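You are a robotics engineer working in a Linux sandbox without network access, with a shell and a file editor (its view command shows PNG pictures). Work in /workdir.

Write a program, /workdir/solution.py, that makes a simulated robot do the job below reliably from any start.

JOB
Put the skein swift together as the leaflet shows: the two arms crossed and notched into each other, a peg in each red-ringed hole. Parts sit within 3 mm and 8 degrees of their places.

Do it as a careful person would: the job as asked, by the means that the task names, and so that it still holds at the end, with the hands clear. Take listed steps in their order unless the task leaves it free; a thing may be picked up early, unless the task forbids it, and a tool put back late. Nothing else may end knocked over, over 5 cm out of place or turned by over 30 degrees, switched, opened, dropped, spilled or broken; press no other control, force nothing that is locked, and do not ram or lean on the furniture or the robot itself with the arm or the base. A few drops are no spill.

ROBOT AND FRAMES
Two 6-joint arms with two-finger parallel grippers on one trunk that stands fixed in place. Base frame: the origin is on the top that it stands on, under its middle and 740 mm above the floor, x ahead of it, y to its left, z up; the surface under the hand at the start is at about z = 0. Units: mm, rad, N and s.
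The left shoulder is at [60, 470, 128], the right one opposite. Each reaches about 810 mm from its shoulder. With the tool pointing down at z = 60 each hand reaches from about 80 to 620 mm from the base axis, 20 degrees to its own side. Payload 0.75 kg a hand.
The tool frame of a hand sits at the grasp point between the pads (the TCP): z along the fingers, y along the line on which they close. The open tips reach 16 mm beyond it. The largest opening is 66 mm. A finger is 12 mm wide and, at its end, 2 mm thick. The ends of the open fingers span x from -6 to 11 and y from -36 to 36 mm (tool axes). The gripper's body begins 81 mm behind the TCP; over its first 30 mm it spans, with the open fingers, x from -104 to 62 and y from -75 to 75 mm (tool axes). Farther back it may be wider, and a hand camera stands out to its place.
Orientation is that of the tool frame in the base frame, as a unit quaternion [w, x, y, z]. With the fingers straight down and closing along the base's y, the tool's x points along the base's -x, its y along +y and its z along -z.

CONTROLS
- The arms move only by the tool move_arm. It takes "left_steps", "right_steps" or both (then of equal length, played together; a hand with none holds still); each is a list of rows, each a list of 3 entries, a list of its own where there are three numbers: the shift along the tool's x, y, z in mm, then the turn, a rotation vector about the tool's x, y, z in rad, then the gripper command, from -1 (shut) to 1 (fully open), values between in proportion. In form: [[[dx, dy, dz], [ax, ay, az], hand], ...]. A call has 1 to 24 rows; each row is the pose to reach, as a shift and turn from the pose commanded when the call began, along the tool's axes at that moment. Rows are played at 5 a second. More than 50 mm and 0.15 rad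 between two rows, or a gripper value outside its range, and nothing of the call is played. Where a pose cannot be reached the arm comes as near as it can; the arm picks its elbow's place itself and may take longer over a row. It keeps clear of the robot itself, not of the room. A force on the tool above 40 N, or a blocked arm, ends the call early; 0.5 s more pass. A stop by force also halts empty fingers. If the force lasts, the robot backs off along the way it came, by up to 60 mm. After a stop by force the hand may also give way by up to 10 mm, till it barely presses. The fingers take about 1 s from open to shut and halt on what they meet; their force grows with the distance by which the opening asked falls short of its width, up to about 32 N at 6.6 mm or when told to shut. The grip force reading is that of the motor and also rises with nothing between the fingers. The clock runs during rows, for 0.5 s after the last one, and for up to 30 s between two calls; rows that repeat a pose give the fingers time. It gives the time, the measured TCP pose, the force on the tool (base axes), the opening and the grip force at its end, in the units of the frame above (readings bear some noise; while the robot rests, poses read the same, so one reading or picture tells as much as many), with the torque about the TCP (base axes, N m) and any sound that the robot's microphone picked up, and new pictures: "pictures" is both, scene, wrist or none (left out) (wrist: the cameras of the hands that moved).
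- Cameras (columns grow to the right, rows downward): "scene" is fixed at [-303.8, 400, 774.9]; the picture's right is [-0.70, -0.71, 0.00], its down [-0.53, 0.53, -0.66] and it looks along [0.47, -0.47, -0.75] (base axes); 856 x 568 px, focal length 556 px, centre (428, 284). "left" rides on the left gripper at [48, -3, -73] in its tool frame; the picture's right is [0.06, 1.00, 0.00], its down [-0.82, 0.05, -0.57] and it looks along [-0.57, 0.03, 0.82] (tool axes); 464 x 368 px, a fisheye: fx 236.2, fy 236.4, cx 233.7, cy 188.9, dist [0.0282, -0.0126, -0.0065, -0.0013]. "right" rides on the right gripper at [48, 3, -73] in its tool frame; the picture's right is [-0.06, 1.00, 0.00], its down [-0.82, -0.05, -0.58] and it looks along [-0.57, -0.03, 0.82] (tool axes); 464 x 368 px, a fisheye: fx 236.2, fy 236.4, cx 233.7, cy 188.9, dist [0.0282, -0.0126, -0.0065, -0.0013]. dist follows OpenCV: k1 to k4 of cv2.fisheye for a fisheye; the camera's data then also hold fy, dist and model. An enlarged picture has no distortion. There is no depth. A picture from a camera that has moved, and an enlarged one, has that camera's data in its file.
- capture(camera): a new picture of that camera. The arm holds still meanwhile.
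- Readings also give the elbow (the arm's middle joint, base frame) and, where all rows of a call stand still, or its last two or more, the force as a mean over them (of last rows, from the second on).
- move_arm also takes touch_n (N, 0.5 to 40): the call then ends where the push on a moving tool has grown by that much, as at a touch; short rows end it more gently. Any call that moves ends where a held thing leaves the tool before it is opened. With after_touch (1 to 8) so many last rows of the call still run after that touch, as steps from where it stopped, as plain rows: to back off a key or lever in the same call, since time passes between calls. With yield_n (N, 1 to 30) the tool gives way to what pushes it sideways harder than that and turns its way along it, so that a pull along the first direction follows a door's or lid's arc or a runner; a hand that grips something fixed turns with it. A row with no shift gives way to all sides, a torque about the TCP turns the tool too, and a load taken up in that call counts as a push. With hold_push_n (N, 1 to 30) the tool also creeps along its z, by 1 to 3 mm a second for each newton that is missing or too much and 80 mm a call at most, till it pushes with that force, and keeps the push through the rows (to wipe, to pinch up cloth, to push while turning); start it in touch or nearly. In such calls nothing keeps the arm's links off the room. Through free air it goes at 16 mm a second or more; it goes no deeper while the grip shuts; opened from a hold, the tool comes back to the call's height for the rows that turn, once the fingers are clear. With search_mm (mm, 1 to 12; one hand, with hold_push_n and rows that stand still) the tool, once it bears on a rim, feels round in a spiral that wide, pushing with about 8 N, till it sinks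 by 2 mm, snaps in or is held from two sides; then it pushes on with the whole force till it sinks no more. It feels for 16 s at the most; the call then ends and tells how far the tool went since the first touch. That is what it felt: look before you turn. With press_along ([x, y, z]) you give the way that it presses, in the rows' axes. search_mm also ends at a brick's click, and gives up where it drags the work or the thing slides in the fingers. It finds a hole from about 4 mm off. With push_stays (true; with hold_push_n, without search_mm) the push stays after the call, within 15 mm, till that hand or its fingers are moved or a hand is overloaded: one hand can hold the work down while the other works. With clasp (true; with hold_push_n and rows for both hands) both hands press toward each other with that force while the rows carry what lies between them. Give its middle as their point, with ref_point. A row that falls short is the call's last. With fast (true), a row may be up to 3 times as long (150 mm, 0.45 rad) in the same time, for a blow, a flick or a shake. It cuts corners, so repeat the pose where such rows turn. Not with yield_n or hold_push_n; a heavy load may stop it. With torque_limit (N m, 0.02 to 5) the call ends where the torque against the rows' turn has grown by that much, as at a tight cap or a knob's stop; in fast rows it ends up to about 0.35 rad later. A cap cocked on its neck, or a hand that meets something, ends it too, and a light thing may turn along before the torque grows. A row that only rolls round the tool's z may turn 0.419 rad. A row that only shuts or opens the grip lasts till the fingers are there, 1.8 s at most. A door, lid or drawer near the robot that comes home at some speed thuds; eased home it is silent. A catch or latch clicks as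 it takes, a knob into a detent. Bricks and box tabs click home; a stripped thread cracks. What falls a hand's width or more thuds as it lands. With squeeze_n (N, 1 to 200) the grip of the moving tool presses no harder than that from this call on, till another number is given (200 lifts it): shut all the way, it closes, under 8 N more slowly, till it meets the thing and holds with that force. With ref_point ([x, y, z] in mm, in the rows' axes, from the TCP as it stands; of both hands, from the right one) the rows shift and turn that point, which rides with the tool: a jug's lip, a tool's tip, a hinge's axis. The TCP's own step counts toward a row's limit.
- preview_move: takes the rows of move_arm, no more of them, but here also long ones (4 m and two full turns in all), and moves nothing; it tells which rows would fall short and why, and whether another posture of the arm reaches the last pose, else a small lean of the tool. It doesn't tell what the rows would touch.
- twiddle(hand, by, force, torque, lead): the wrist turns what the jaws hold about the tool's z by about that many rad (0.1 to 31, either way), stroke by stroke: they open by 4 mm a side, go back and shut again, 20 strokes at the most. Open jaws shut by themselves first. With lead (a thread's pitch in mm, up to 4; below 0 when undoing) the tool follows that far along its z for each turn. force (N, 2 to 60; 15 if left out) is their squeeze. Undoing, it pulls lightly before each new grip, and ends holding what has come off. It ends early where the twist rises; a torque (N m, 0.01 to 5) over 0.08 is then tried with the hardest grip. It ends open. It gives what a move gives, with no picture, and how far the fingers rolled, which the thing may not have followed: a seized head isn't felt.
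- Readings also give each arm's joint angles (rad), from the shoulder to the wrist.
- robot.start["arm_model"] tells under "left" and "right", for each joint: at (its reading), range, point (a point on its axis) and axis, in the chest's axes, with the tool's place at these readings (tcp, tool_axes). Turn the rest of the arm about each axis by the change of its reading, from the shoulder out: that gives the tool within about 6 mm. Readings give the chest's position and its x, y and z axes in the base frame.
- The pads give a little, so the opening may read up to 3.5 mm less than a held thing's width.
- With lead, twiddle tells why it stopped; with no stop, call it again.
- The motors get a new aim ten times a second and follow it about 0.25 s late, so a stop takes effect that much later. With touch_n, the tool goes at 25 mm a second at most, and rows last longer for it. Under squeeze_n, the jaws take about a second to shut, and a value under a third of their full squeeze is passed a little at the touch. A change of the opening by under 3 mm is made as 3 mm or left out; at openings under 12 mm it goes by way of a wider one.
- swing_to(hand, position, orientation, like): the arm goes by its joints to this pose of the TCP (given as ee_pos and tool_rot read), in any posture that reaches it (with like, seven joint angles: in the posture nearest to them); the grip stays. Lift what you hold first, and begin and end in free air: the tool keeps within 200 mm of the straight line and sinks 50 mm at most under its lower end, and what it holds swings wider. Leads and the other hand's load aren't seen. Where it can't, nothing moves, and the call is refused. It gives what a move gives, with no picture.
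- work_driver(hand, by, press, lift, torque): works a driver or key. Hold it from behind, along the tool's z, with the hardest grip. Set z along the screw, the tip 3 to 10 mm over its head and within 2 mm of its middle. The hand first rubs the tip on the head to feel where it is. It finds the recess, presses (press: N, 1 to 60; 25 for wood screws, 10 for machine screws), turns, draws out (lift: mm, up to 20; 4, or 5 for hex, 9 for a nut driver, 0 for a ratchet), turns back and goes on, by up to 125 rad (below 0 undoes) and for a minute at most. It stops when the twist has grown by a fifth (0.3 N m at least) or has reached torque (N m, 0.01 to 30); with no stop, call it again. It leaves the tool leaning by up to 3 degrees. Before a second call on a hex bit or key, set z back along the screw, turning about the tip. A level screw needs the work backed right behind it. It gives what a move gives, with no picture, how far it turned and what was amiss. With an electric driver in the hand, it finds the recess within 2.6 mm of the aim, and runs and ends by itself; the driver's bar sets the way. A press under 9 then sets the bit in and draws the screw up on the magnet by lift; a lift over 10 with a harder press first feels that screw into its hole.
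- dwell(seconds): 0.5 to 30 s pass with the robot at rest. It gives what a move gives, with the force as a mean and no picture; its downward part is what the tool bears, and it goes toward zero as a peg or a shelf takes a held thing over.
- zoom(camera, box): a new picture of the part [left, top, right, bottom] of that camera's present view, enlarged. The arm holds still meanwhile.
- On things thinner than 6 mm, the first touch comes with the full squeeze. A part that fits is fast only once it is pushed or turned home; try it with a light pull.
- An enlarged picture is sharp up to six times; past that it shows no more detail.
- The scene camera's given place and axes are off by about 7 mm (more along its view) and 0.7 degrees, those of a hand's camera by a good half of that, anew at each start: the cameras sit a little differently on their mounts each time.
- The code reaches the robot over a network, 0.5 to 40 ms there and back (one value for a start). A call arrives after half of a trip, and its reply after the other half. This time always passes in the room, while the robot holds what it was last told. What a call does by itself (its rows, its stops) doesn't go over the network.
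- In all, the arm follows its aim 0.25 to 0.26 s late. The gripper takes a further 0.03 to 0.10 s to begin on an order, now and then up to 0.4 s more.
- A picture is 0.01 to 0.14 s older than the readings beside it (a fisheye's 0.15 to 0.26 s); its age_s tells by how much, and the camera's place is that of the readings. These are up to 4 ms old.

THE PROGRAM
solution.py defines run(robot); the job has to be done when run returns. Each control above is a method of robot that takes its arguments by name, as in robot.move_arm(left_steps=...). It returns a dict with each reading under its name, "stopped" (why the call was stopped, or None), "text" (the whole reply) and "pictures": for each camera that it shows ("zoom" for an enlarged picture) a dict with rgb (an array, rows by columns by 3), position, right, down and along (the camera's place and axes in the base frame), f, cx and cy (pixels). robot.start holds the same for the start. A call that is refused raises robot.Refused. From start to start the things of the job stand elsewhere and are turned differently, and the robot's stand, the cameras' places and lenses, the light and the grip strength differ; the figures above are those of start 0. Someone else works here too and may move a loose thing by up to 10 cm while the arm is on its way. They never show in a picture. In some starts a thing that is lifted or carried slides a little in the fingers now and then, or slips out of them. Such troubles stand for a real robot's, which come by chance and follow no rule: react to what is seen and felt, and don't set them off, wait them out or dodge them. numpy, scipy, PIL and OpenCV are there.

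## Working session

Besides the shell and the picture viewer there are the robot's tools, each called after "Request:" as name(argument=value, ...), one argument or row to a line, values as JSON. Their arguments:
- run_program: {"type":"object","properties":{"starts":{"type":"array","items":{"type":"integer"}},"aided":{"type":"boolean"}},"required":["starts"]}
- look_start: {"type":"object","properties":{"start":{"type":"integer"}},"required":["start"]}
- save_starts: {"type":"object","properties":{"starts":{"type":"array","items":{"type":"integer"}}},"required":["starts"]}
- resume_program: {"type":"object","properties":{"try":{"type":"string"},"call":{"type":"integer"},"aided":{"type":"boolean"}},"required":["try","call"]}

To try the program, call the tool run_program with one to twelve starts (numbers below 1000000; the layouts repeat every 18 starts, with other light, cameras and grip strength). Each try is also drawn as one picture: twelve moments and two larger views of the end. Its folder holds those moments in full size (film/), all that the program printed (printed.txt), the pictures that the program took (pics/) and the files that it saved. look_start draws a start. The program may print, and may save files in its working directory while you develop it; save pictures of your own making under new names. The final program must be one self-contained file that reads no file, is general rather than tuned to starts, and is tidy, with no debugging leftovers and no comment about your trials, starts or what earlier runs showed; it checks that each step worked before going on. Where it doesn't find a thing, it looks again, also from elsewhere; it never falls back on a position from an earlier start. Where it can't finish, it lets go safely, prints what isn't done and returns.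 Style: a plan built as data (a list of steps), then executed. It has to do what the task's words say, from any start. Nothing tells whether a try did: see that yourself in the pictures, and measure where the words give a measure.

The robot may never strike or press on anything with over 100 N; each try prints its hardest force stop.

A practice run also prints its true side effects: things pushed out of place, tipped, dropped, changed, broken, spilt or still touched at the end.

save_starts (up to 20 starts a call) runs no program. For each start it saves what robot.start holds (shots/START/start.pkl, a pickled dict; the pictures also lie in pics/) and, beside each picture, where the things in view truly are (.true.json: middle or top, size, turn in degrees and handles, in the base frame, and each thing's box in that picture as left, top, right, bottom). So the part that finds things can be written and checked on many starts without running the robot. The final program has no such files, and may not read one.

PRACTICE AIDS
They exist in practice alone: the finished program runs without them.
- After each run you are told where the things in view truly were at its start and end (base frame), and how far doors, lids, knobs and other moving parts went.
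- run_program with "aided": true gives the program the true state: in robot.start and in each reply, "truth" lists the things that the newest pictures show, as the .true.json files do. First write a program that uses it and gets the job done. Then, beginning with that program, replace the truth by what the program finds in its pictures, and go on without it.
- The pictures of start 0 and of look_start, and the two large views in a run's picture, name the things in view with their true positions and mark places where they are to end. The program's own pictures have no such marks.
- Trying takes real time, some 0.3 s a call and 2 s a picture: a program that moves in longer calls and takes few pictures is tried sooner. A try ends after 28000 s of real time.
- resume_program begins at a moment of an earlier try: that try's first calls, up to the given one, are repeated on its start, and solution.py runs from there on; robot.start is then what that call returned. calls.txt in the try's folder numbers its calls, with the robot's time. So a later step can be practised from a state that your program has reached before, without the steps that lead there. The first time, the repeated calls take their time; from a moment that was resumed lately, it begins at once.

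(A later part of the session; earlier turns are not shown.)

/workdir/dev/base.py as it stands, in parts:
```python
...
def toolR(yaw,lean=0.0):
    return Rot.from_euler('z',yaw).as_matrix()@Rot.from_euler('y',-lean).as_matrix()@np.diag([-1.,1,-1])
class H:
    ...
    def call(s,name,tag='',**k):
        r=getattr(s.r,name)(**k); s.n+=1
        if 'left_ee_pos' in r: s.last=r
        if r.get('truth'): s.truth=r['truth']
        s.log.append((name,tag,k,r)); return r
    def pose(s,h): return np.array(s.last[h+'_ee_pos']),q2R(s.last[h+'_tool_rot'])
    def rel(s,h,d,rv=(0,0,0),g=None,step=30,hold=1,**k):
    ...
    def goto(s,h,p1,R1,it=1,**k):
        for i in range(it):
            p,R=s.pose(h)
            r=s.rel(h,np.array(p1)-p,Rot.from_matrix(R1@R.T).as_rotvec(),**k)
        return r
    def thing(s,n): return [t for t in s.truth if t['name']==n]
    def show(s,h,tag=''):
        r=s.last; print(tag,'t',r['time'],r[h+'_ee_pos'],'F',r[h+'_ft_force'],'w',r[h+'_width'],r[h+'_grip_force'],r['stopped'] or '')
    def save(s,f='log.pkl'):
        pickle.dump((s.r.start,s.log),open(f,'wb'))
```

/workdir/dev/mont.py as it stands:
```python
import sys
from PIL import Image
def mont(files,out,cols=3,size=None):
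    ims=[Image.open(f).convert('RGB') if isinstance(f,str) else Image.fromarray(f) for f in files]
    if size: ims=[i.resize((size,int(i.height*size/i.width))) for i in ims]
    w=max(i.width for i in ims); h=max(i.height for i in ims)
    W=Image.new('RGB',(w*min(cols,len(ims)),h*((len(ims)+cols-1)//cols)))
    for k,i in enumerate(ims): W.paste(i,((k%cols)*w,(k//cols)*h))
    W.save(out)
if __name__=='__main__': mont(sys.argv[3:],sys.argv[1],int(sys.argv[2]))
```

View /workdir/v/a.png

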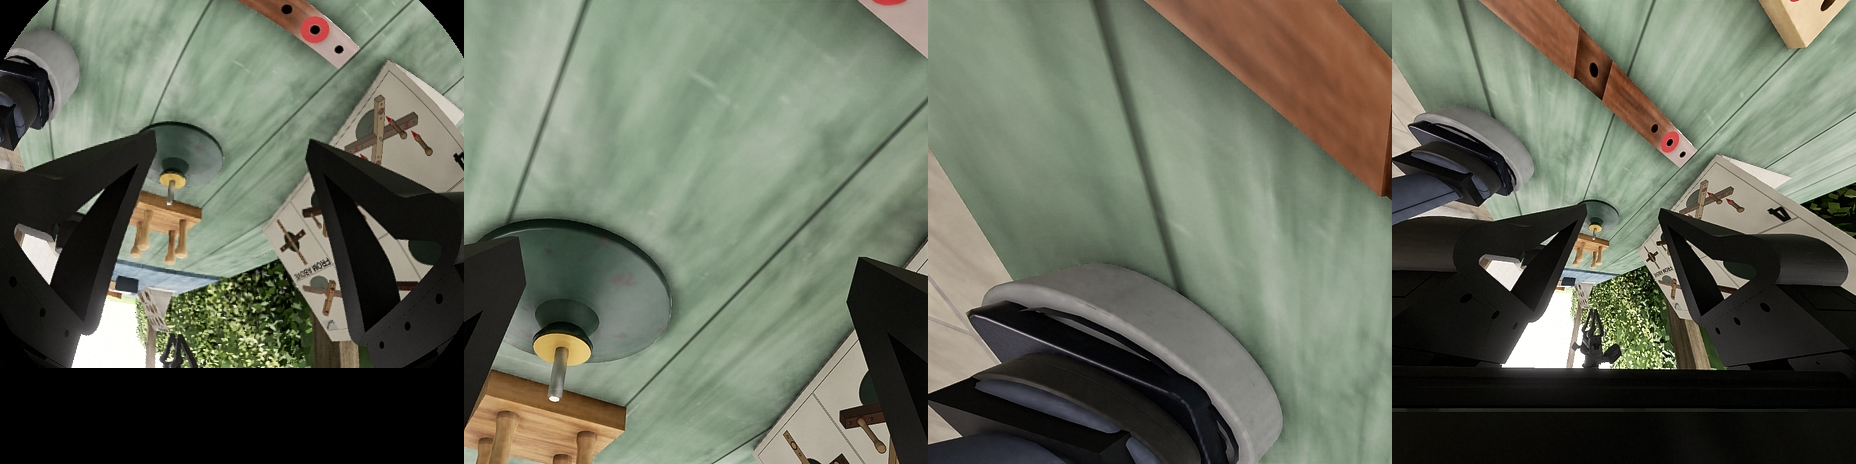

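```bash
cd /workdir; cat > dev/e2.py <<'E'
SH={'left':np.array([60,470,128.]),'right':np.array([60,-470,128.])}
def az(h,p): return np.arctan2(p[1]-SH[h][1],p[0]-SH[h][0])
def zoomat(b,cam,p,size,tag):
    c=b.call('capture',camera=cam)['pictures'][cam]
    d=np.array(p)-c['position']; x,y,z=d@c['right'],d@c['down'],d@c['along']
    if 'dist' in c:
        r=np.hypot(x,y); th=np.arctan2(r,z); u,v=c['cx']+c['f']*th*x/r,c['cy']+c['f']*th*y/r; w=size/np.linalg.norm(d)*c['f']/2; hh=w
    else:
        u,v=c['cx']+c['f']*x/z,c['cy']+c['f']*y/z; hh=size/z*c['f']/2; w=hh*1.5
    Hh,W=c['rgb'].shape[:2]
    try: r=b.call('zoom',tag,camera=cam,box=[int(max(0,u-w)),int(max(0,v-hh)),int(min(W,u+w)),int(min(Hh,v+hh))])
    except Exception as e: print(tag,e); return
    cv2.imwrite(f'z_{tag}.png',r['pictures']['zoom']['rgb'][...,::-1]); cv2.imwrite(f'c_{tag}.png',c['rgb'][...,::-1])
def run(robot):
    b=H(robot); h='right'
    peg=np.array(b.thing('swift peg')[0]['centre']); foot=np.array(b.thing('swift foot')[0]['centre']); dk=b.thing('dark arm')[0]
    b.goto('left',[200,200,200],toolR(0))
    R=toolR(az(h,peg),np.radians(25)); g=np.r_[peg[:2],80]
    b.goto(h,g+[0,0,130],R,g=0.3)
    b.goto(h,g+[0,0,50],R,it=2); zoomat(b,h,g+[0,0,-20],140,'above')
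    b.goto(h,g,R,it=2,step=15); zoomat(b,h,g+[0,0,-20],110,'at'); b.show(h,'at')
    b.rel(h,[0,0,0],g=-1); b.show(h,'shut'); zoomat(b,h,g+[0,0,-20],110,'shut'); zoomat(b,'scene',g,150,'shut_s')
    for i in range(5):
        b.rel(h,[0,0,5]); b.show(h,'lift'); 
    b.rel(h,[0,0,100]); b.show(h,'up'); p=b.pose(h)[0]
    zoomat(b,h,p+[0,0,-30],110,'held'); zoomat(b,'scene',p+[0,0,-30],120,'held_s'); print(b.thing('swift peg'))
    t=np.array([260,-40,170.]); b.goto(h,t,toolR(az(h,t),np.radians(25)))
    b.goto('left',[240,70,130],toolR(np.radians(-80),np.radians(50)))
    p=b.pose(h)[0]
    zoomat(b,'left',p+[0,0,-30],130,'held_l'); zoomat(b,'left',p+[0,0,-65],60,'held_l2'); print(b.thing('swift peg'))
    b.goto(h,[300,-300,200],toolR(0.5,np.radians(25)))
    b.goto('left',[200,60,75],toolR(np.radians(-85),np.radians(50)))
    zoomat(b,'left',foot,150,'foot'); zoomat(b,'left',foot+[0,0,15],70,'foot2')
    h='left'; R=toolR(np.radians(dk['yaw']),np.radians(0)); g=np.r_[dk['centre'][:2],20]
    b.goto(h,[200,100,180],toolR(-0.6,0.3))
    b.goto(h,g+[0,0,100],R,it=2); zoomat(b,h,g,250,'bar_above')
    b.goto(h,g,R,it=2,step=15); zoomat(b,h,g,120,'bar_at'); b.show(h,'at')
    b.rel(h,[0,0,0],g=-1); b.show(h,'shut'); zoomat(b,'scene',g,150,'bar_s')
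    b.rel(h,[0,0,120]); b.show(h,'up'); zoomat(b,h,b.pose(h)[0],100,'bar_held'); print(b.thing('dark arm'))
    b.goto(h,np.r_[foot[:2],125],toolR(np.radians(-40),0),it=2); b.show(h,'over'); zoomat(b,h,foot,200,'bar_over'); zoomat(b,'scene',foot+[0,0,40],200,'bar_over_s'); print(b.thing('dark arm'))
    b.save()
E
cat dev/base.py dev/e2.py > solution.py
```

```text
(no output)
```

Request:
run_program(
  starts=[0],
  aided=true,
)

```text
start 0: the program ran to its end; ended at 45 s after 58 calls; force stops 0; side effects: sw low is still touched; sw peg0 is still touched; picture: runs/006_start0/film.png
truly, at the start (base frame, mm): swift foot middle [199.0, -78.0, 38.0], turned -97.0 degrees; dark arm middle [116.0, 156.0, 10.0], turned 0.0 degrees; pale arm middle [122.0, 259.0, 10.0], turned 9.0 degrees; swift peg middle [197.0, -217.0, 54.0], turned -93.0 degrees; swift peg middle [267.0, -220.0, 54.0], turned -93.0 degrees; swift peg middle [194.0, -277.0, 54.0], turned -93.0 degrees; swift peg middle [264.0, -280.0, 54.0], turned -93.0 degrees; swift leaflet middle [476.0, 14.0, 133.0], turned -72.0 degrees; peg block middle [230.0, -248.0, 12.0], turned -93.0 degrees
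truly, at the end (base frame, mm): swift foot middle [199.0, -78.0, 38.0], turned -97.0 degrees; dark arm middle [196.0, -80.0, 101.0], turned -40.0 degrees; pale arm middle [122.0, 259.0, 10.0], turned 9.0 degrees; swift peg middle [300.0, -294.0, 174.0], turned -125.0 degrees; swift peg middle [266.0, -221.0, 54.0], turned -92.0 degrees; swift peg middle [194.0, -279.0, 54.0], turned -92.0 degrees; swift peg middle [264.0, -281.0, 54.0], turned -92.0 degrees; peg block middle [230.0, -250.0, 12.0], turned -92.0 degrees; swift leaflet middle [476.0, 14.0, 133.0], turned -72.0 degrees
at t 9.8 [197.3, -216.8, 79.5] F [0.9, 0.1, 4.3] w 43.0 0.0 
shut t 11.3 [197.0, -216.9, 78.8] F [2.5, 1.9, 2.3] w 16.3 32.1 
lift t 12.6 [196.0, -218.5, 78.8] F [0.6, 2.7, -5.6] w 16.3 31.5 
lift t 13.5 [195.5, -219.9, 82.2] F [2.2, 1.5, -7.1] w 16.3 32.4 
lift t 14.4 [195.7, -219.2, 86.9] F [0.7, 1.0, -7.3] w 16.3 32.0 
lift t 15.4 [195.6, -220.1, 92.1] F [1.1, 0.4, -7.1] w 16.3 31.5 
lift t 16.4 [195.4, -220.3, 96.6] F [1.5, 0.4, -6.7] w 16.3 31.8 
up t 17.9 [195.1, -220.4, 195.3] F [0.6, 1.8, -5.1] w 16.3 32.0 
[{'name': 'swift peg', 'centre': [196.0, -221.0, 170.0], 'size': [22.0, 22.0, 85.0], 'yaw': -93.0, 'tilt': 1, 'foot_top_z': [127.0, 213.0]}, {'name': 'swift peg', 'centre': [266.0, -221.0, 54.0], 'size': [22.0, 22.0, 85.0], 'yaw': -92.0, 'tilt': 0, 'foot_top_z': [11.0, 96.0]}, {'name': 'swift peg', 'centre': [194.0, -279.0, 54.0], 'size': [22.0, 22.0, 85.0], 'yaw': -92.0, 'tilt': 0, 'foot_top_z': [11.0, 96.0]}, {'name': 'swift peg', 'centre': [264.0, -281.0, 54.0], 'size': [22.0, 22.0, 85.0], 'yaw': -92.0, 'tilt': 0, 'foot_top_z': [11.0, 96.0]}]
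[{'name': 'swift peg', 'centre': [262.0, -41.0, 153.0], 'size': [22.0, 22.0, 85.0], 'yaw': -90.0, 'tilt': 2, 'foot_top_z': [110.0, 196.0]}, {'name': 'swift peg', 'centre': [266.0, -221.0, 54.0], 'size': [22.0, 22.0, 85.0], 'yaw': -92.0, 'tilt': 0, 'foot_top_z': [11.0, 96.0]}, {'name': 'swift peg', 'centre': [194.0, -279.0, 54.0], 'size': [22.0, 22.0, 85.0], 'yaw': -92.0, 'tilt': 0, 'foot_top_z': [11.0, 96.0]}, {'name': 'swift peg', 'centre': [264.0, -281.0, 54.0], 'size': [22.0, 22.0, 85.0], 'yaw': -92.0, 'tilt': 0, 'foot_top_z': [11.0, 96.0]}]
at t 37.1 [115.8, 155.5, 19.6] F [0.3, -2.1, 3.6] w 66.0 0.0 
shut t 38.8 [116.6, 156.4, 18.6] F [-1.7, 4.1, 2.8] w 29.7 32.1 
up t 40.7 [117.7, 161.6, 128.9] F [0.7, -0.4, -7.3] w 29.7 32.2 
[{'name': 'dark arm', 'centre': [119.0, 159.0, 121.0], 'size': [320.0, 30.0, 20.0], 'yaw': -1.0, 'tilt': 2, 'foot_top_z': [110.0, 132.0]}]
over t 44.3 [197.6, -79.3, 110.5] F [4.9, -20.5, 0.1] w 29.7 31.5 
[{'name': 'dark arm', 'centre': [196.0, -80.0, 101.0], 'size': [320.0, 30.0, 20.0], 'yaw': -40.0, 'tilt': 3, 'foot_top_z': [87.0, 115.0]}]
```

```bash
cd /workdir/runs/006_start0; python3 ../../dev/mont.py ../../v/a.png 4 z_above.png z_at.png z_shut.png z_held.png z_held_l.png z_held_l2.png z_foot.png z_foot2.png z_bar_above.png z_bar_at.png z_bar_held.png z_bar_over.png;  python3 ../../dev/mont.py ../../v/b.png 2 z_shut_s.png z_held_s.png z_bar_s.png z_bar_over_s.png
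```

```text
(no output)
```

View /workdir/v/a.png

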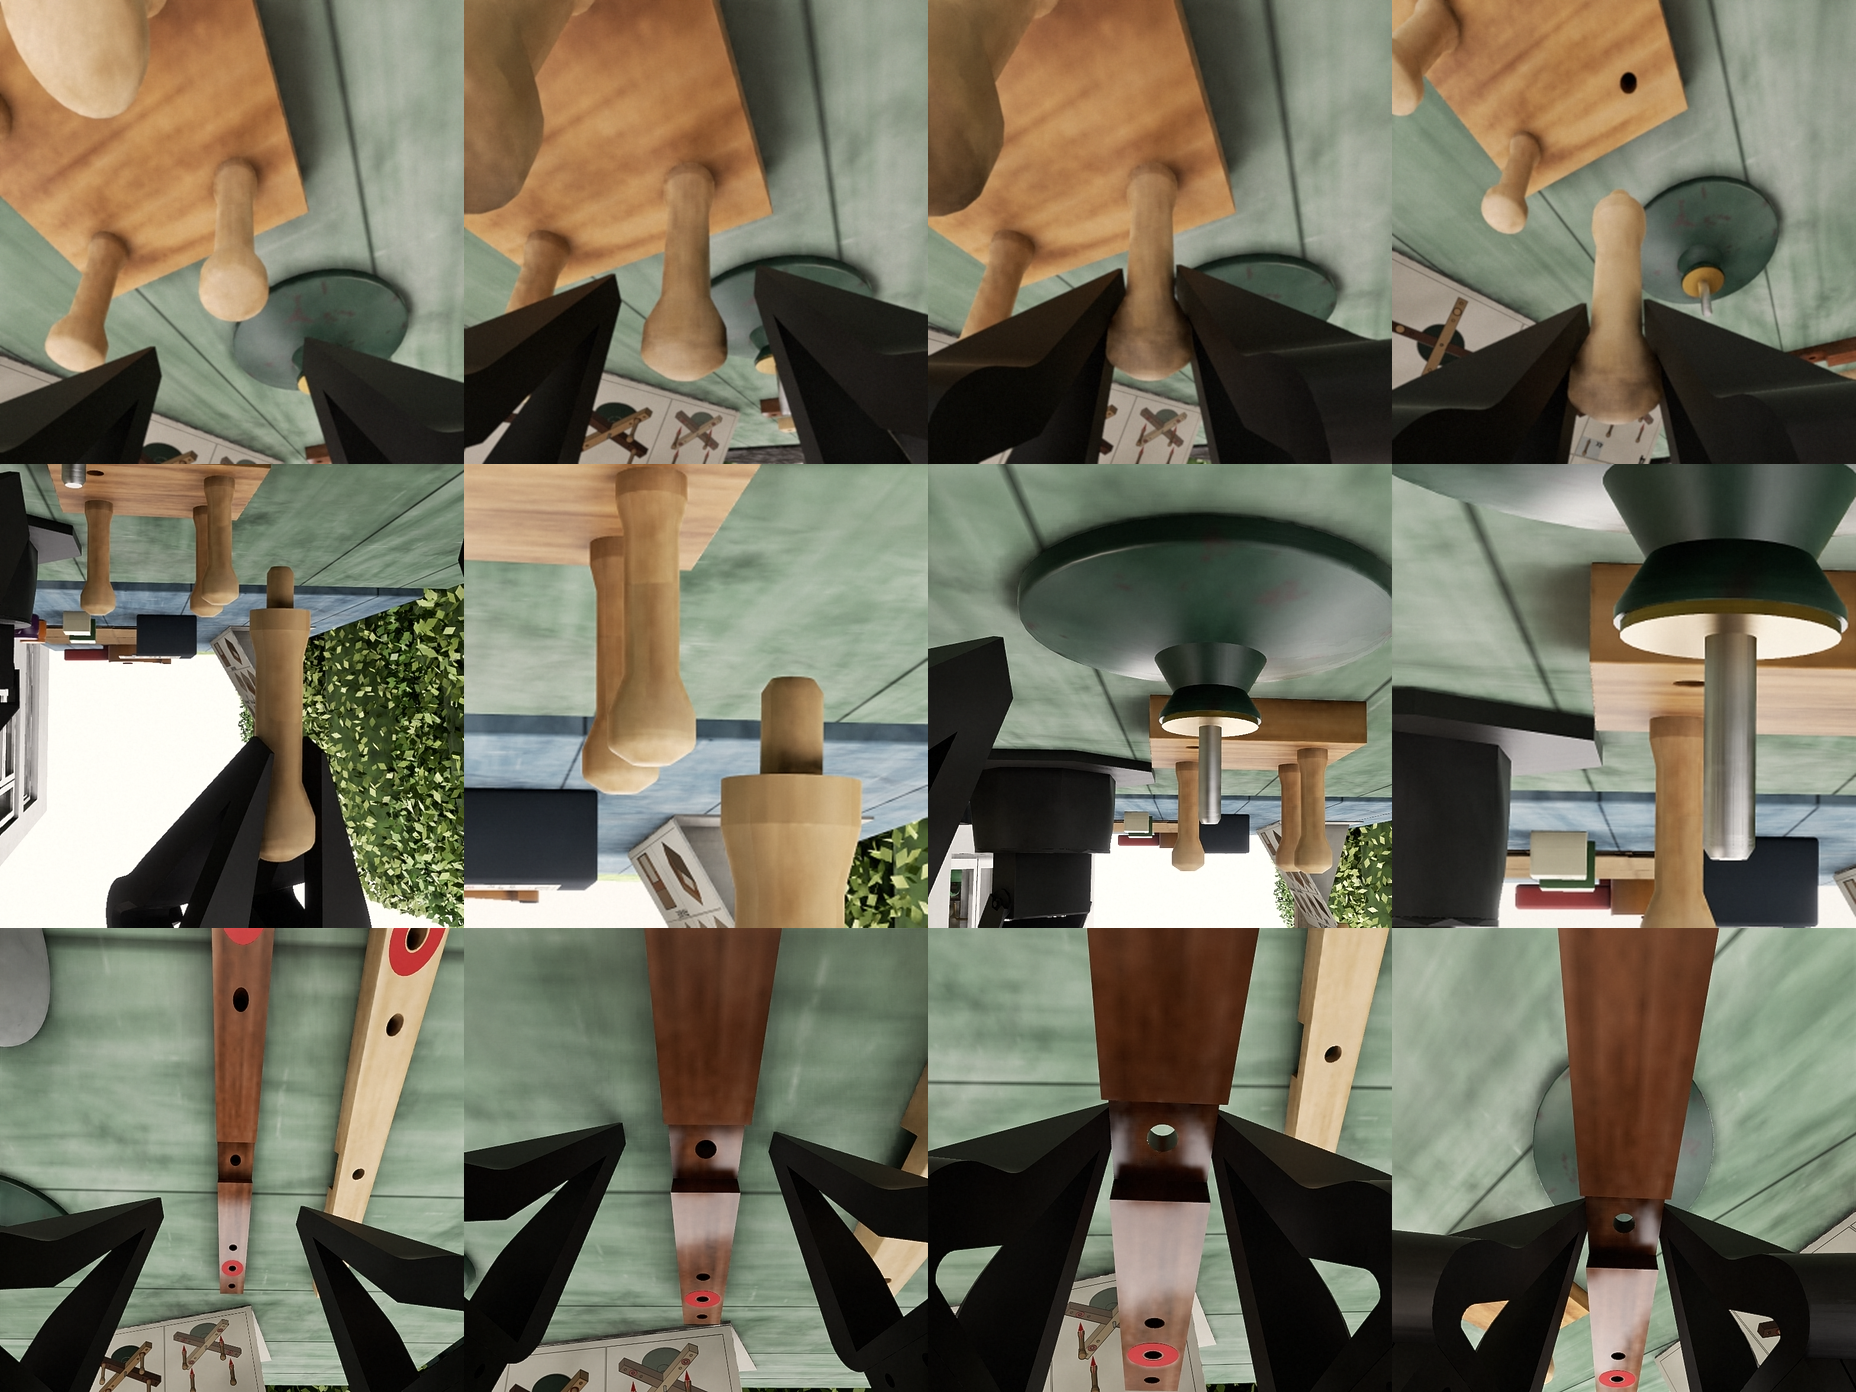

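View /workdir/v/b.png

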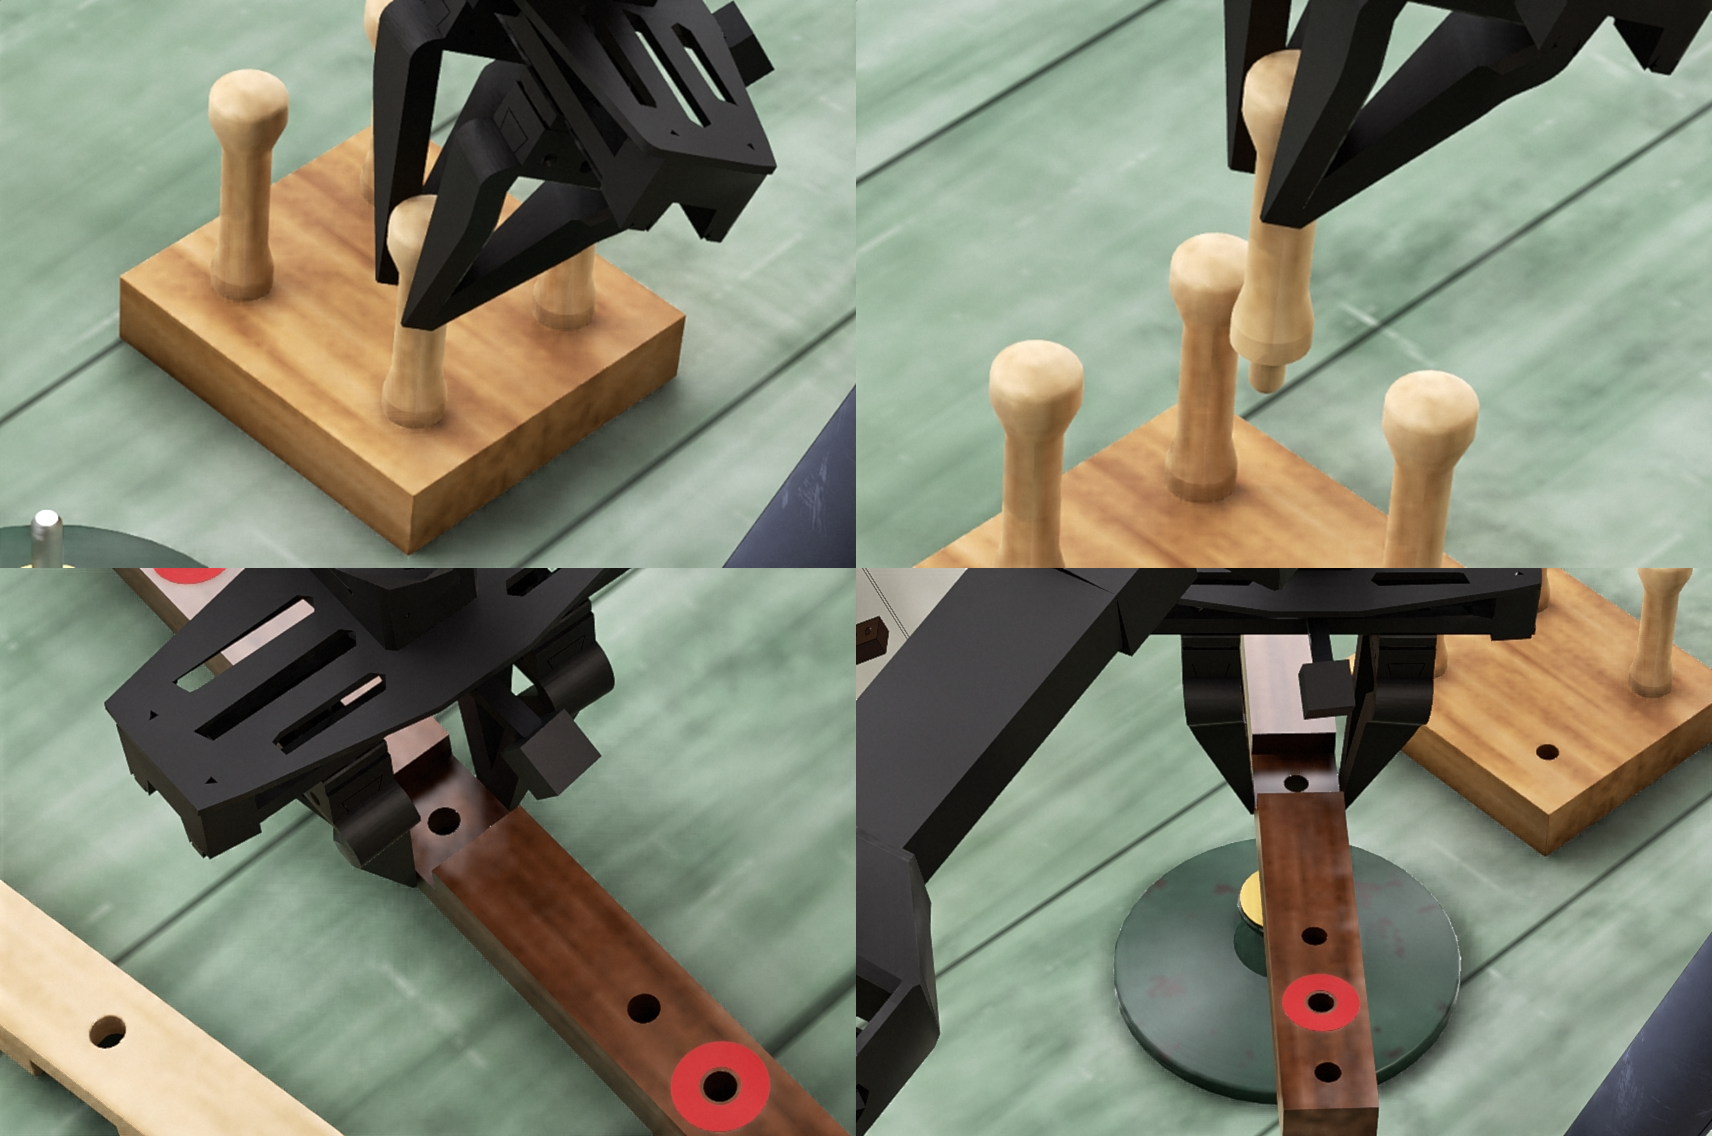

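```bash
cd /workdir; cat > dev/vis0.py <<'E'
import numpy as np, cv2, pickle
from scipy.spatial.transform import Rotation as Rot
from scipy.optimize import least_squares
np.set_printoptions(precision=2,suppress=True,linewidth=150)
def load(run):
    st,log=pickle.load(open(f'/workdir/runs/{run}/log.pkl','rb'))
    return st,log
def zooms(log): return {t:r['pictures']['zoom'] for n,t,k,r in log if n=='zoom'}
def ray(p,uv):
    uv=np.atleast_2d(uv)+0.5
    d=((uv[:,0]-p['cx'])/p['f'])[:,None]*p['right']+((uv[:,1]-p['cy'])/p['f'])[:,None]*p['down']+p['along']
    return d/np.linalg.norm(d,axis=1)[:,None]
def big(p,k=3,box=None,out='/workdir/v/a.png',grid=20):
    im=p['rgb']; x0,y0,x1,y1=box or (0,0,im.shape[1],im.shape[0])
    im=cv2.resize(im[y0:y1,x0:x1],None,fx=k,fy=k,interpolation=cv2.INTER_CUBIC)[...,::-1].copy()
    for x in range(-(-x0//grid)*grid,x1,grid):
        cv2.line(im,(int((x-x0+.5)*k),0),(int((x-x0+.5)*k),8),(0,0,255)); cv2.putText(im,str(x),(int((x-x0)*k)-10,20),0,0.35,(0,0,255))
    for y in range(-(-y0//grid)*grid,y1,grid):
        cv2.line(im,(0,int((y-y0+.5)*k)),(8,int((y-y0+.5)*k)),(0,0,255)); cv2.putText(im,str(y),(10,int((y-y0)*k)+4),0,0.35,(0,0,255))
    if out: cv2.imwrite(out,im)
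    return im
E
cat > dev/m1.py <<'E'
import sys; sys.path.insert(0,'/workdir/dev')
from vis0 import *
st,log=load('006_start0'); Z=zooms(log)
# rectify onto vertical plane through axis point facing the camera
def rect(p,P0,w,z0,z1,k=8):
    d=P0-p['position']; d[2]=0; d/=np.linalg.norm(d); e=np.cross(d,[0,0,1])
    a,z=np.meshgrid(np.arange(-w*k,w*k)/k,np.arange(z1*k,z0*k,-1)/k)
    P=P0+a[...,None]*e+z[...,None]*np.array([0,0,1.])-p['position']
    u=p['cx']+p['f']*(P@p['right'])/(P@p['along'])-.5; v=p['cy']+p['f']*(P@p['down'])/(P@p['along'])-.5
    im=cv2.remap(p['rgb'],u.astype('f'),v.astype('f'),cv2.INTER_CUBIC)[...,::-1].copy()
    for zz in range(z0,z1,5):
        y=int((z1-zz)*k); cv2.line(im,(0,y),(14,y),(0,0,255)); cv2.putText(im,str(zz),(16,y+4),0,0.4,(0,0,255))
    for x in range(-w//5*5,w,5): cv2.line(im,((x+w)*k,0),((x+w)*k,12),(0,0,255))
    return im
a=rect(Z['held_l'],np.array([262,-41,110.]),25,-15,95)
b=rect(Z['foot'],np.array([199,-78,0.]),75,-25,85)
cv2.imwrite('/workdir/v/a.png',np.hstack([a,b]))
print(Z['held_l']['position'],Z['foot']['position'])
E
python3 dev/m1.py
```

```text
[224.8 154.1 147.1] [191.6 147.   88.2]
```

View /workdir/v/a.png

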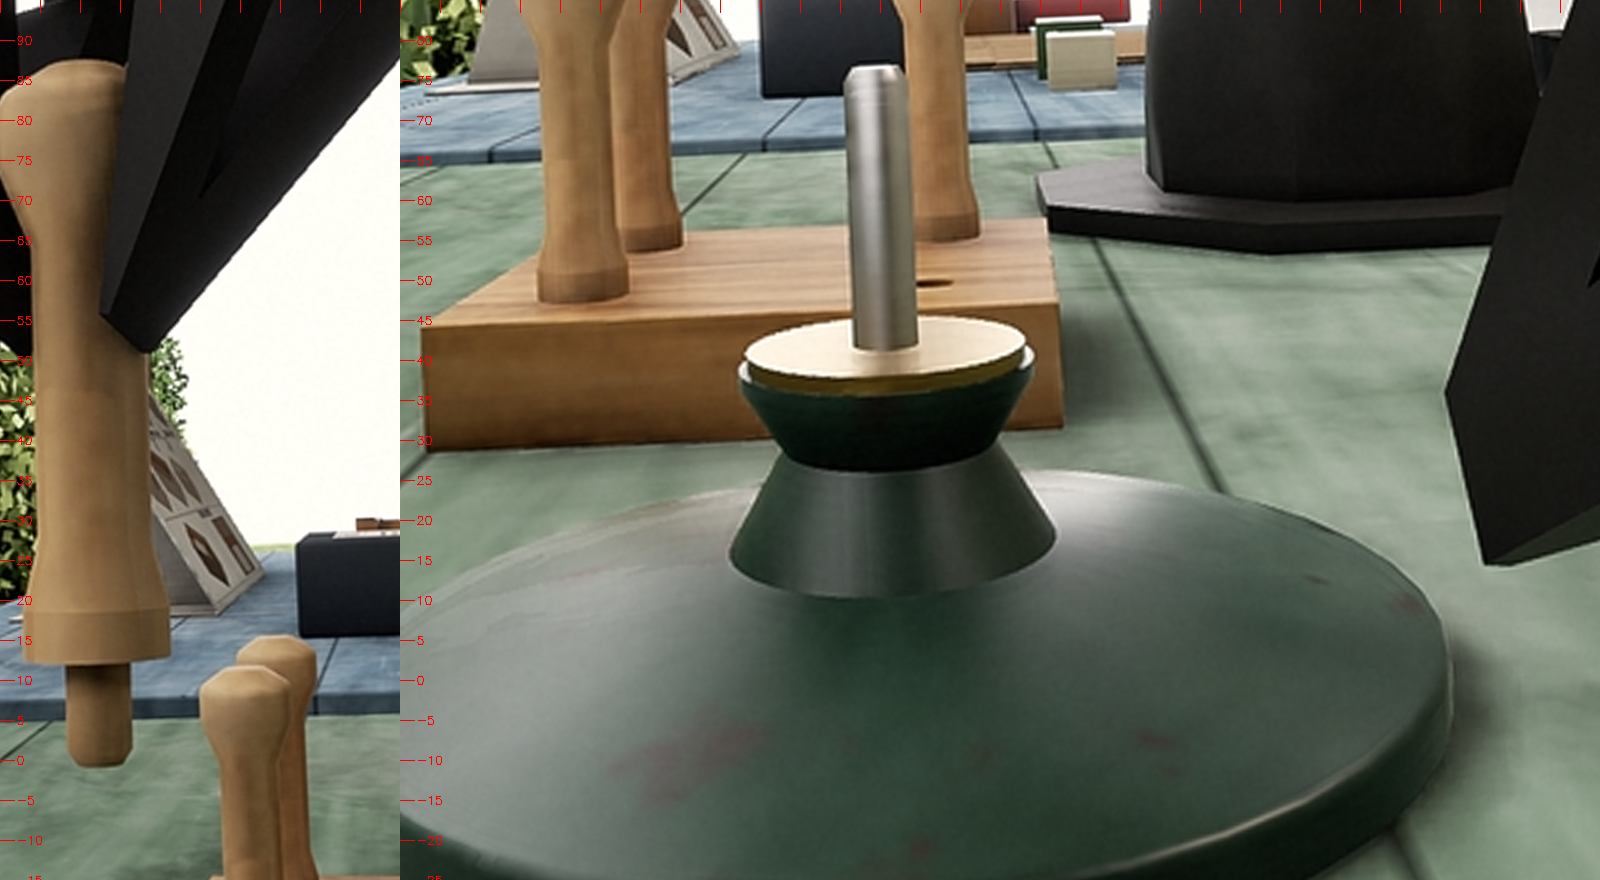

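```bash
cd /workdir; mkdir -p src; cat > src/a_vision.py <<'E'
"""Assemble a skein swift: dark arm on the foot's pin, pale arm across it, four pegs in the ringed holes."""
import itertools

import cv2
import numpy as np
from scipy.spatial.transform import Rotation

UP = np.array([0.0, 0.0, 1.0])
DEG = np.pi / 180


# ---------------------------------------------------------------- rigid geometry

def unit(v):
    return v / (np.linalg.norm(v, axis=-1, keepdims=True) + 1e-12)


def wrap(angle):
    return (angle + np.pi) % (2 * np.pi) - np.pi


def turn(rotvec):
    return cv2.Rodrigues(np.asarray(rotvec, float))[0]


def rotvec_of(matrix):
    return Rotation.from_matrix(matrix).as_rotvec()


def swing(a, b):
    """Shortest rotation that takes direction a to direction b."""
    axis = np.cross(a, b)
    return turn(unit(axis) * np.arctan2(np.linalg.norm(axis), a @ b))


def angle_between(a, b):
    return np.arctan2(np.linalg.norm(np.cross(a, b)), a @ b)


class Pose:
    """A rigid placement: rotation R and position t."""

    def __init__(self, R=None, t=(0, 0, 0)):
        self.R = np.eye(3) if R is None else np.asarray(R, float)
        self.t = np.asarray(t, float)

    @staticmethod
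    def flat(x, y, z=0.0, yaw=0.0):
        return Pose(turn(UP * yaw), (x, y, z))

    def __call__(self, points):
        return np.asarray(points, float) @ self.R.T + self.t

    def __matmul__(self, other):
        return Pose(self.R @ other.R, self(other.t))

    def inv(self):
        return Pose(self.R.T, -self.R.T @ self.t)

    def local(self, points):
        return (np.asarray(points, float) - self.t) @ self.R

    def shifted(self, by):
        return Pose(self.R, self.t + by)

    def turned(self, R, about):
        return Pose(R @ self.R, about + R @ (self.t - about))

    @property
    def axis(self):
        return self.R[:, 2]

    @property
    def yaw(self):
        return np.arctan2(self.R[1, 0], self.R[0, 0])


# ---------------------------------------------------------------- shapes of the parts

def line_points(a, b, step):
    a, b = np.asarray(a, float), np.asarray(b, float)
    n = max(1, int(round(np.linalg.norm(b - a) / step)))
    return a + ((np.arange(n) + 0.5) / n)[:, None] * (b - a), np.tile(unit(b - a), (n, 1))


def circle_points(centre, radius, step):
    n = int(np.clip(2 * np.pi * radius / step, 16, 120))
    a = (np.arange(n) + 0.5) * 2 * np.pi / n
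    radial = np.c_[np.cos(a), np.sin(a), np.zeros(n)]
    return np.asarray(centre, float) + radius * radial, np.cross(UP, radial)


def join(pieces):
    return np.vstack([p for p, _ in pieces]), np.vstack([t for _, t in pieces])


class Shape:
    """A solid with inside(points) and edges(eye, step), both in its own frame."""
    MARCH = np.cumsum(np.linspace(0.7, 4.0, 56))

    def hides(self, points, eye):
        rays = unit(eye - points)
        return self.inside(points[:, None] + rays[:, None] * self.MARCH[:, None]).any(1)

    def outline(self, eye, step):
        points, tangents = self.edges(eye, step)
        seen = ~self.hides(points, eye)
        return points[seen], tangents[seen]


class Turned(Shape):
    """A solid of revolution about z; profile rows are (radius, height, shows as a sharp rim)."""

    def __init__(self, profile):
        self.r, self.z, self.sharp = np.array(profile, float).T

    def inside(self, p):
        return np.hypot(p[..., 0], p[..., 1]) < np.interp(p[..., 2], self.z, self.r, 0, 0) - 0.12

    def edges(self, eye, step):
        pieces = []
        dr, dz = np.diff(np.r_[0, self.r, 0]), np.diff(np.r_[self.z[0], self.z, self.z[-1]])
        bearing, away = np.arctan2(eye[1], eye[0]), max(np.hypot(eye[0], eye[1]), 1e-6)
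        for i, (r, z) in enumerate(zip(self.r, self.z)):
            points, tangents = circle_points((0, 0, z), r, step)
            out, up = (points[:, :2] @ eye[:2]) / r - r, eye[2] - z
            below, above = dz[i] * out - dr[i] * up > 0, dz[i + 1] * out - dr[i + 1] * up > 0
            convex = dr[i] * dz[i + 1] - dz[i] * dr[i + 1] > 0
            keep = ((below != above) & convex) | (below & above & (self.sharp[i] > 0))
            pieces.append((points[keep], tangents[keep]))
            if i + 1 < len(self.r) and dz[i + 1] > 0.5:
                graze = (r + dr[i + 1] / dz[i + 1] * up) / away
                for side in (-1, 1) if abs(graze) < 1 else ():
                    a = bearing + side * np.arccos(graze)
                    radial = np.array([np.cos(a), np.sin(a), 0])
                    pieces.append(line_points(r * radial + z * UP, self.r[i + 1] * radial + self.z[i + 1] * UP, step))
        return join(pieces)


class Board(Shape):
    """A box standing on z = 0, with an optional notch across its middle and circles drawn on top."""

    def __init__(self, length, width, height, notch=0.0, notch_up=True, circles=()):
        self.half, self.side, self.height = length / 2, width / 2, height
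        self.notch, self.notch_up, self.circles = notch / 2, notch_up, circles

    def inside(self, p):
        x, y, z = np.abs(p[..., 0]), np.abs(p[..., 1]), p[..., 2]
        solid = (x < self.half - 0.1) & (y < self.side - 0.1) & (z > 0.1) & (z < self.height - 0.1)
        if self.notch:
            level = z - self.height / 2 if self.notch_up else self.height / 2 - z
            solid &= ~((x < self.notch + 0.1) & (level > -0.1))
        return solid

    def edges(self, eye, step):
        L, n, h = self.half, self.notch, self.height
        section = [(-L, 0), (L, 0), (L, h)] + ([(n, h), (n, h / 2), (-n, h / 2), (-n, h)] if n else []) + [(-L, h)]
        if not self.notch_up:
            section = [(x, h - z) for x, z in section]
        pieces = []
        for (x0, z0), (x1, z1) in zip(section, section[1:] + section[:1]):
            pieces += [line_points((x0, y, z0), (x1, y, z1), 2 * step) for y in (-self.side, self.side)]
            pieces.append(line_points((x0, -self.side, z0), (x0, self.side, z0), step))
        pieces += [circle_points((x, y, z), r, step / 2) for x, y, z, r in self.circles]
        return join(pieces)


ARM_LENGTH, ARM_WIDTH, ARM_HEIGHT, NOTCH = 320.0, 30.0, 20.0, 31.0
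RING_AT, RING_RADIUS, HOLE_RADIUS = 115.0, 13.0, 4.5
SEAT_HEIGHT, PIN_TOP, FOOT_RADIUS = 42.0, 76.0, 66.0
PEG_LENGTH, TENON = 85.0, 13.0
BLOCK_HEIGHT = 24.0
BLOCK_HOLES = [(x, y) for x in (-30.0, 30.0) for y in (-35.0, 35.0)]


def swift_arm(notch_up):
    circles = [(0, 0, ARM_HEIGHT / 2 if notch_up else ARM_HEIGHT, HOLE_RADIUS)]
    for end in (-1, 1):
        circles += [(end * x, 0, ARM_HEIGHT, HOLE_RADIUS) for x in (85.0, RING_AT, 145.0)]
        circles.append((end * RING_AT, 0, ARM_HEIGHT, RING_RADIUS))
    return Board(ARM_LENGTH, ARM_WIDTH, ARM_HEIGHT, NOTCH, notch_up, circles)


ARMS = {"dark": swift_arm(True), "pale": swift_arm(False)}
BLOCK = Board(110.0, 120.0, BLOCK_HEIGHT)
FOOT = Turned([(66, 0, 0), (66, 5, 0), (63, 7, 0), (20, 16, 1), (13, 29, 0), (18, 38, 0), (18, 40, 0), (17, 40.01, 0),
               (17, 42, 1), (4, 42.01, 1), (4, 74.5, 0), (2.8, 76, 0)])
PEG = Turned([(2.8, 0, 0), (4, 2, 0), (4, 13, 0), (9, 13.01, 1), (9, 19, 0), (7, 27, 0), (7, 63, 0), (10.5, 74, 0),
              (11, 79, 0), (7, 83.5, 0), (1, 85, 0)])


# ---------------------------------------------------------------- pictures

class View:
    """One picture with its camera; hidden marks the pixels that the robot's own fingers cover."""

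    def __init__(self, picture):
        self.rgb = np.ascontiguousarray(picture["rgb"], dtype=np.uint8)
        axes = np.array([picture[k] for k in ("right", "down", "along")], float).T
        u, _, vt = np.linalg.svd(axes)
        self.pose = Pose(u @ vt, picture["position"])
        self.focal = np.array([picture["f"], picture.get("fy", picture["f"])], float)
        self.centre = np.array([picture["cx"], picture["cy"]], float) - 0.5
        self.fisheye = np.asarray(picture["dist"], float) if picture.get("model") == "fisheye" else None
        self.size = np.array(self.rgb.shape[1::-1])
        self.hidden = np.zeros(self.rgb.shape[:2], np.uint8)
        self.lab = cv2.cvtColor(self.rgb.astype(np.float32) / 255, cv2.COLOR_RGB2Lab)
        soft = cv2.GaussianBlur(self.lab, (0, 0), 0.8)
        self.slopes = [cv2.Sobel(soft, cv2.CV_32F, dx, 1 - dx, scale=1 / 8) for dx in (1, 0)]

    @property
    def eye(self):
        return self.pose.t

    def bend(self, angle):
        return angle * (1 + sum(k * angle ** (2 * i + 2) for i, k in enumerate(self.fisheye)))

    def project(self, points):
        p = self.pose.local(points)
        if self.fisheye is None:
            return p[..., :2] / np.maximum(p[..., 2:], 1.0) * self.focal + self.centre
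        off = np.linalg.norm(p[..., :2], axis=-1, keepdims=True) + 1e-9
        return p[..., :2] / off * self.bend(np.minimum(np.arctan2(off, p[..., 2:]), 1.45)) * self.focal + self.centre

    def rays(self, pixels):
        m = (np.asarray(pixels, float) - self.centre) / self.focal
        if self.fisheye is not None:
            off = np.linalg.norm(m, axis=-1, keepdims=True) + 1e-9
            angles = np.linspace(0, 1.45, 200)
            m = m / off * np.tan(np.interp(off, self.bend(angles), angles))
        return unit(np.concatenate([m, np.ones_like(m[..., :1])], -1)) @ self.pose.R.T

    def on_level(self, pixels, height):
        rays = self.rays(pixels)
        return self.eye + rays * ((height - self.eye[2]) / np.minimum(rays[..., 2:], -1e-3))

    def shows(self, pixels, border=3):
        inside = ((pixels > border) & (pixels < self.size - 1 - border)).all(-1)
        at = np.clip(np.round(pixels), 0, self.size - 1).astype(int)
        return inside & (self.hidden[at[..., 1], at[..., 0]] == 0)

    @staticmethod
    def sample(image, pixels):
        flat = np.asarray(pixels, np.float32).reshape(-1, 2)
        padded = np.pad(flat, ((0, -len(flat) % 1024), (0, 0))).reshape(-1, 1024, 2)
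        values = cv2.remap(image, padded, None, cv2.INTER_LINEAR, borderMode=cv2.BORDER_REPLICATE)
        return values.reshape(-1, *image.shape[2:])[:len(flat)].reshape(*pixels.shape[:-1], *image.shape[2:])

    def contrast(self, pixels, normals):
        """Colour change per pixel across the given normals."""
        along = [self.sample(slope, pixels) * normals[..., k:k + 1] for k, slope in enumerate(self.slopes)]
        return np.linalg.norm(along[0] + along[1], axis=-1)

    def edge_offsets(self, pixels, normals, reach):
        """For each pixel, the offset along its normal of the best edge within reach, and that edge's strength."""
        step = max(0.5, reach / 16)
        offsets = np.arange(-reach - step, reach + 1.5 * step, step)
        spots = pixels[:, None] + normals[:, None] * offsets[:, None]
        sideways = normals[:, None, ::-1] * [1.2, -1.2]
        s = sum(self.contrast(spots + k * sideways, normals[:, None]) for k in (-1, 0, 1)) / 3
        left, mid, right = s[:, :-2], s[:, 1:-1], s[:, 2:]
        peak = (mid >= left) & (mid > right) & self.shows(spots[:, 1:-1], 1)
        merit = np.where(peak, mid / (mid + 4.0) * np.exp(-0.6 * (offsets[1:-1] / reach) ** 2), 0)
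        rows, best = np.arange(len(pixels)), merit.argmax(1)
        a, b, c = left[rows, best], mid[rows, best], right[rows, best]
        fine = np.clip(0.5 * (a - c) / np.minimum(a - 2 * b + c, -1e-6), -0.5, 0.5)
        return offsets[1:-1][best] + fine * step, np.where(merit[rows, best] > 0, b, 0.0)


# ---------------------------------------------------------------- fitting a shape to pictures

def contour(view, shape, pose, others=(), spacing=5.0):
    """Visible edge points of a placed shape: in its own frame, as pixels, and their normals in the picture."""
    scale = view.focal[0] / max(np.linalg.norm(pose.t - view.eye), 100.0)
    points, tangents = shape.outline(pose.local(view.eye), np.clip(spacing / scale, 0.8, 6.0))
    world = pose(points)
    pixels = view.project(world)
    keep = view.shows(pixels) & (view.pose.local(world)[:, 2] > 15)
    for other, where in others:
        keep[keep] = ~other.hides(where.local(world[keep]), where.local(view.eye))
    direction = unit(view.project(pose(points + 0.2 * tangents)) - pixels)[keep]
    return points[keep], pixels[keep], direction[:, ::-1] * [1, -1]
E
cat > dev/m2.py <<'E'
import sys; sys.path[:0]=['/workdir/dev','/workdir/src']
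from vis0 import *
from a_vision import *
def draw(view,items,k=2):
    im=cv2.resize(view.rgb,None,fx=k,fy=k,interpolation=cv2.INTER_CUBIC)[...,::-1].copy()
    for shape,pose in items:
        _,px,_=contour(view,shape,pose)
        for u,v in px: cv2.circle(im,(int(((u+.5)*k-.5)*16),int(((v+.5)*k-.5)*16)),14,(255,255,0),-1,cv2.LINE_AA,4)
    return im
def fit6(views,shape,pose,reaches=(30,20,12,8,5,3,2),tilt=5*DEG):
    p0=pose
    for reach in reaches:
      for rep in range(2):
        obs=[]
        for v in views:
            P,px,n=contour(v,shape,pose); o,s=v.edge_offsets(px,n,reach); g=s>1.2
            obs.append((v,P[g],px[g]+n[g]*o[g,None],n[g]))
        def res(x):
            q=Pose(turn(x[:3])@pose.R,pose.t+x[3:])
            return np.concatenate([((v.project(q(P))-t)*n).sum(1) for v,P,t,n in obs]+[x[:3]*20])
        r=least_squares(res,np.zeros(6),loss='cauchy',f_scale=max(0.4,reach/5),x_scale=[.01]*3+[1]*3)
        pose=Pose(turn(r.x[:3])@pose.R,pose.t+r.x[3:])
    return pose,np.median(np.abs(r.fun))
def darkmask(v,th=22):
    m=(cv2.GaussianBlur(v.lab[...,0],(0,0),1)<th).astype(np.uint8); m=cv2.morphologyEx(m,cv2.MORPH_OPEN,np.ones((9,9),np.uint8))
    v.hidden=cv2.dilate(m,np.ones((9,9),np.uint8))
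if __name__=='__main__':
    st,log=load('006_start0'); Z={k:View(v) for k,v in zooms(log).items()}
    out=[]
    def go(tags,shape,pose,mask=False):
        vs=[Z[t] for t in tags]
        if mask:
            for v in vs: darkmask(v)
        p,e=fit6(vs,shape,pose); print(tags,p.t,p.axis,e)
        out.append(draw(vs[0],[(shape,p)],2 if vs[0].size[0]<500 else 1.63)[:926,:926]); return p
    P={}
    P['held_l']=go(['held_l','held_l2'],PEG,Pose.flat(273,-41,110),True)
    P['held']=go(['held'],PEG,Pose.flat(196,-221,127),True)
    P['foot']=go(['foot','foot2'],FOOT,Pose.flat(212,-78,0))
    P['bar']=go(['bar_above'],ARMS['dark'],Pose.flat(116,156,0))
    cv2.imwrite('/workdir/v/a.png',np.vstack([np.hstack(out[:2]),np.hstack(out[2:4])]))
E
python3 dev/m2.py
```

```text
['held_l', 'held_l2'] [273.01 -34.2  110.26] [ 0.03 -0.02  1.  ] 0.3457303415644971
['held'] [ 192.48 -226.9   131.  ] [0.03 0.   1.  ] 0.16223313107201076
['foot', 'foot2'] [211.76 -73.63   0.84] [0.04 0.01 1.  ] 0.27474659983111704
['bar_above'] [103.75 157.66   1.07] [0.05 0.01 1.  ] 0.2748622088710116
```

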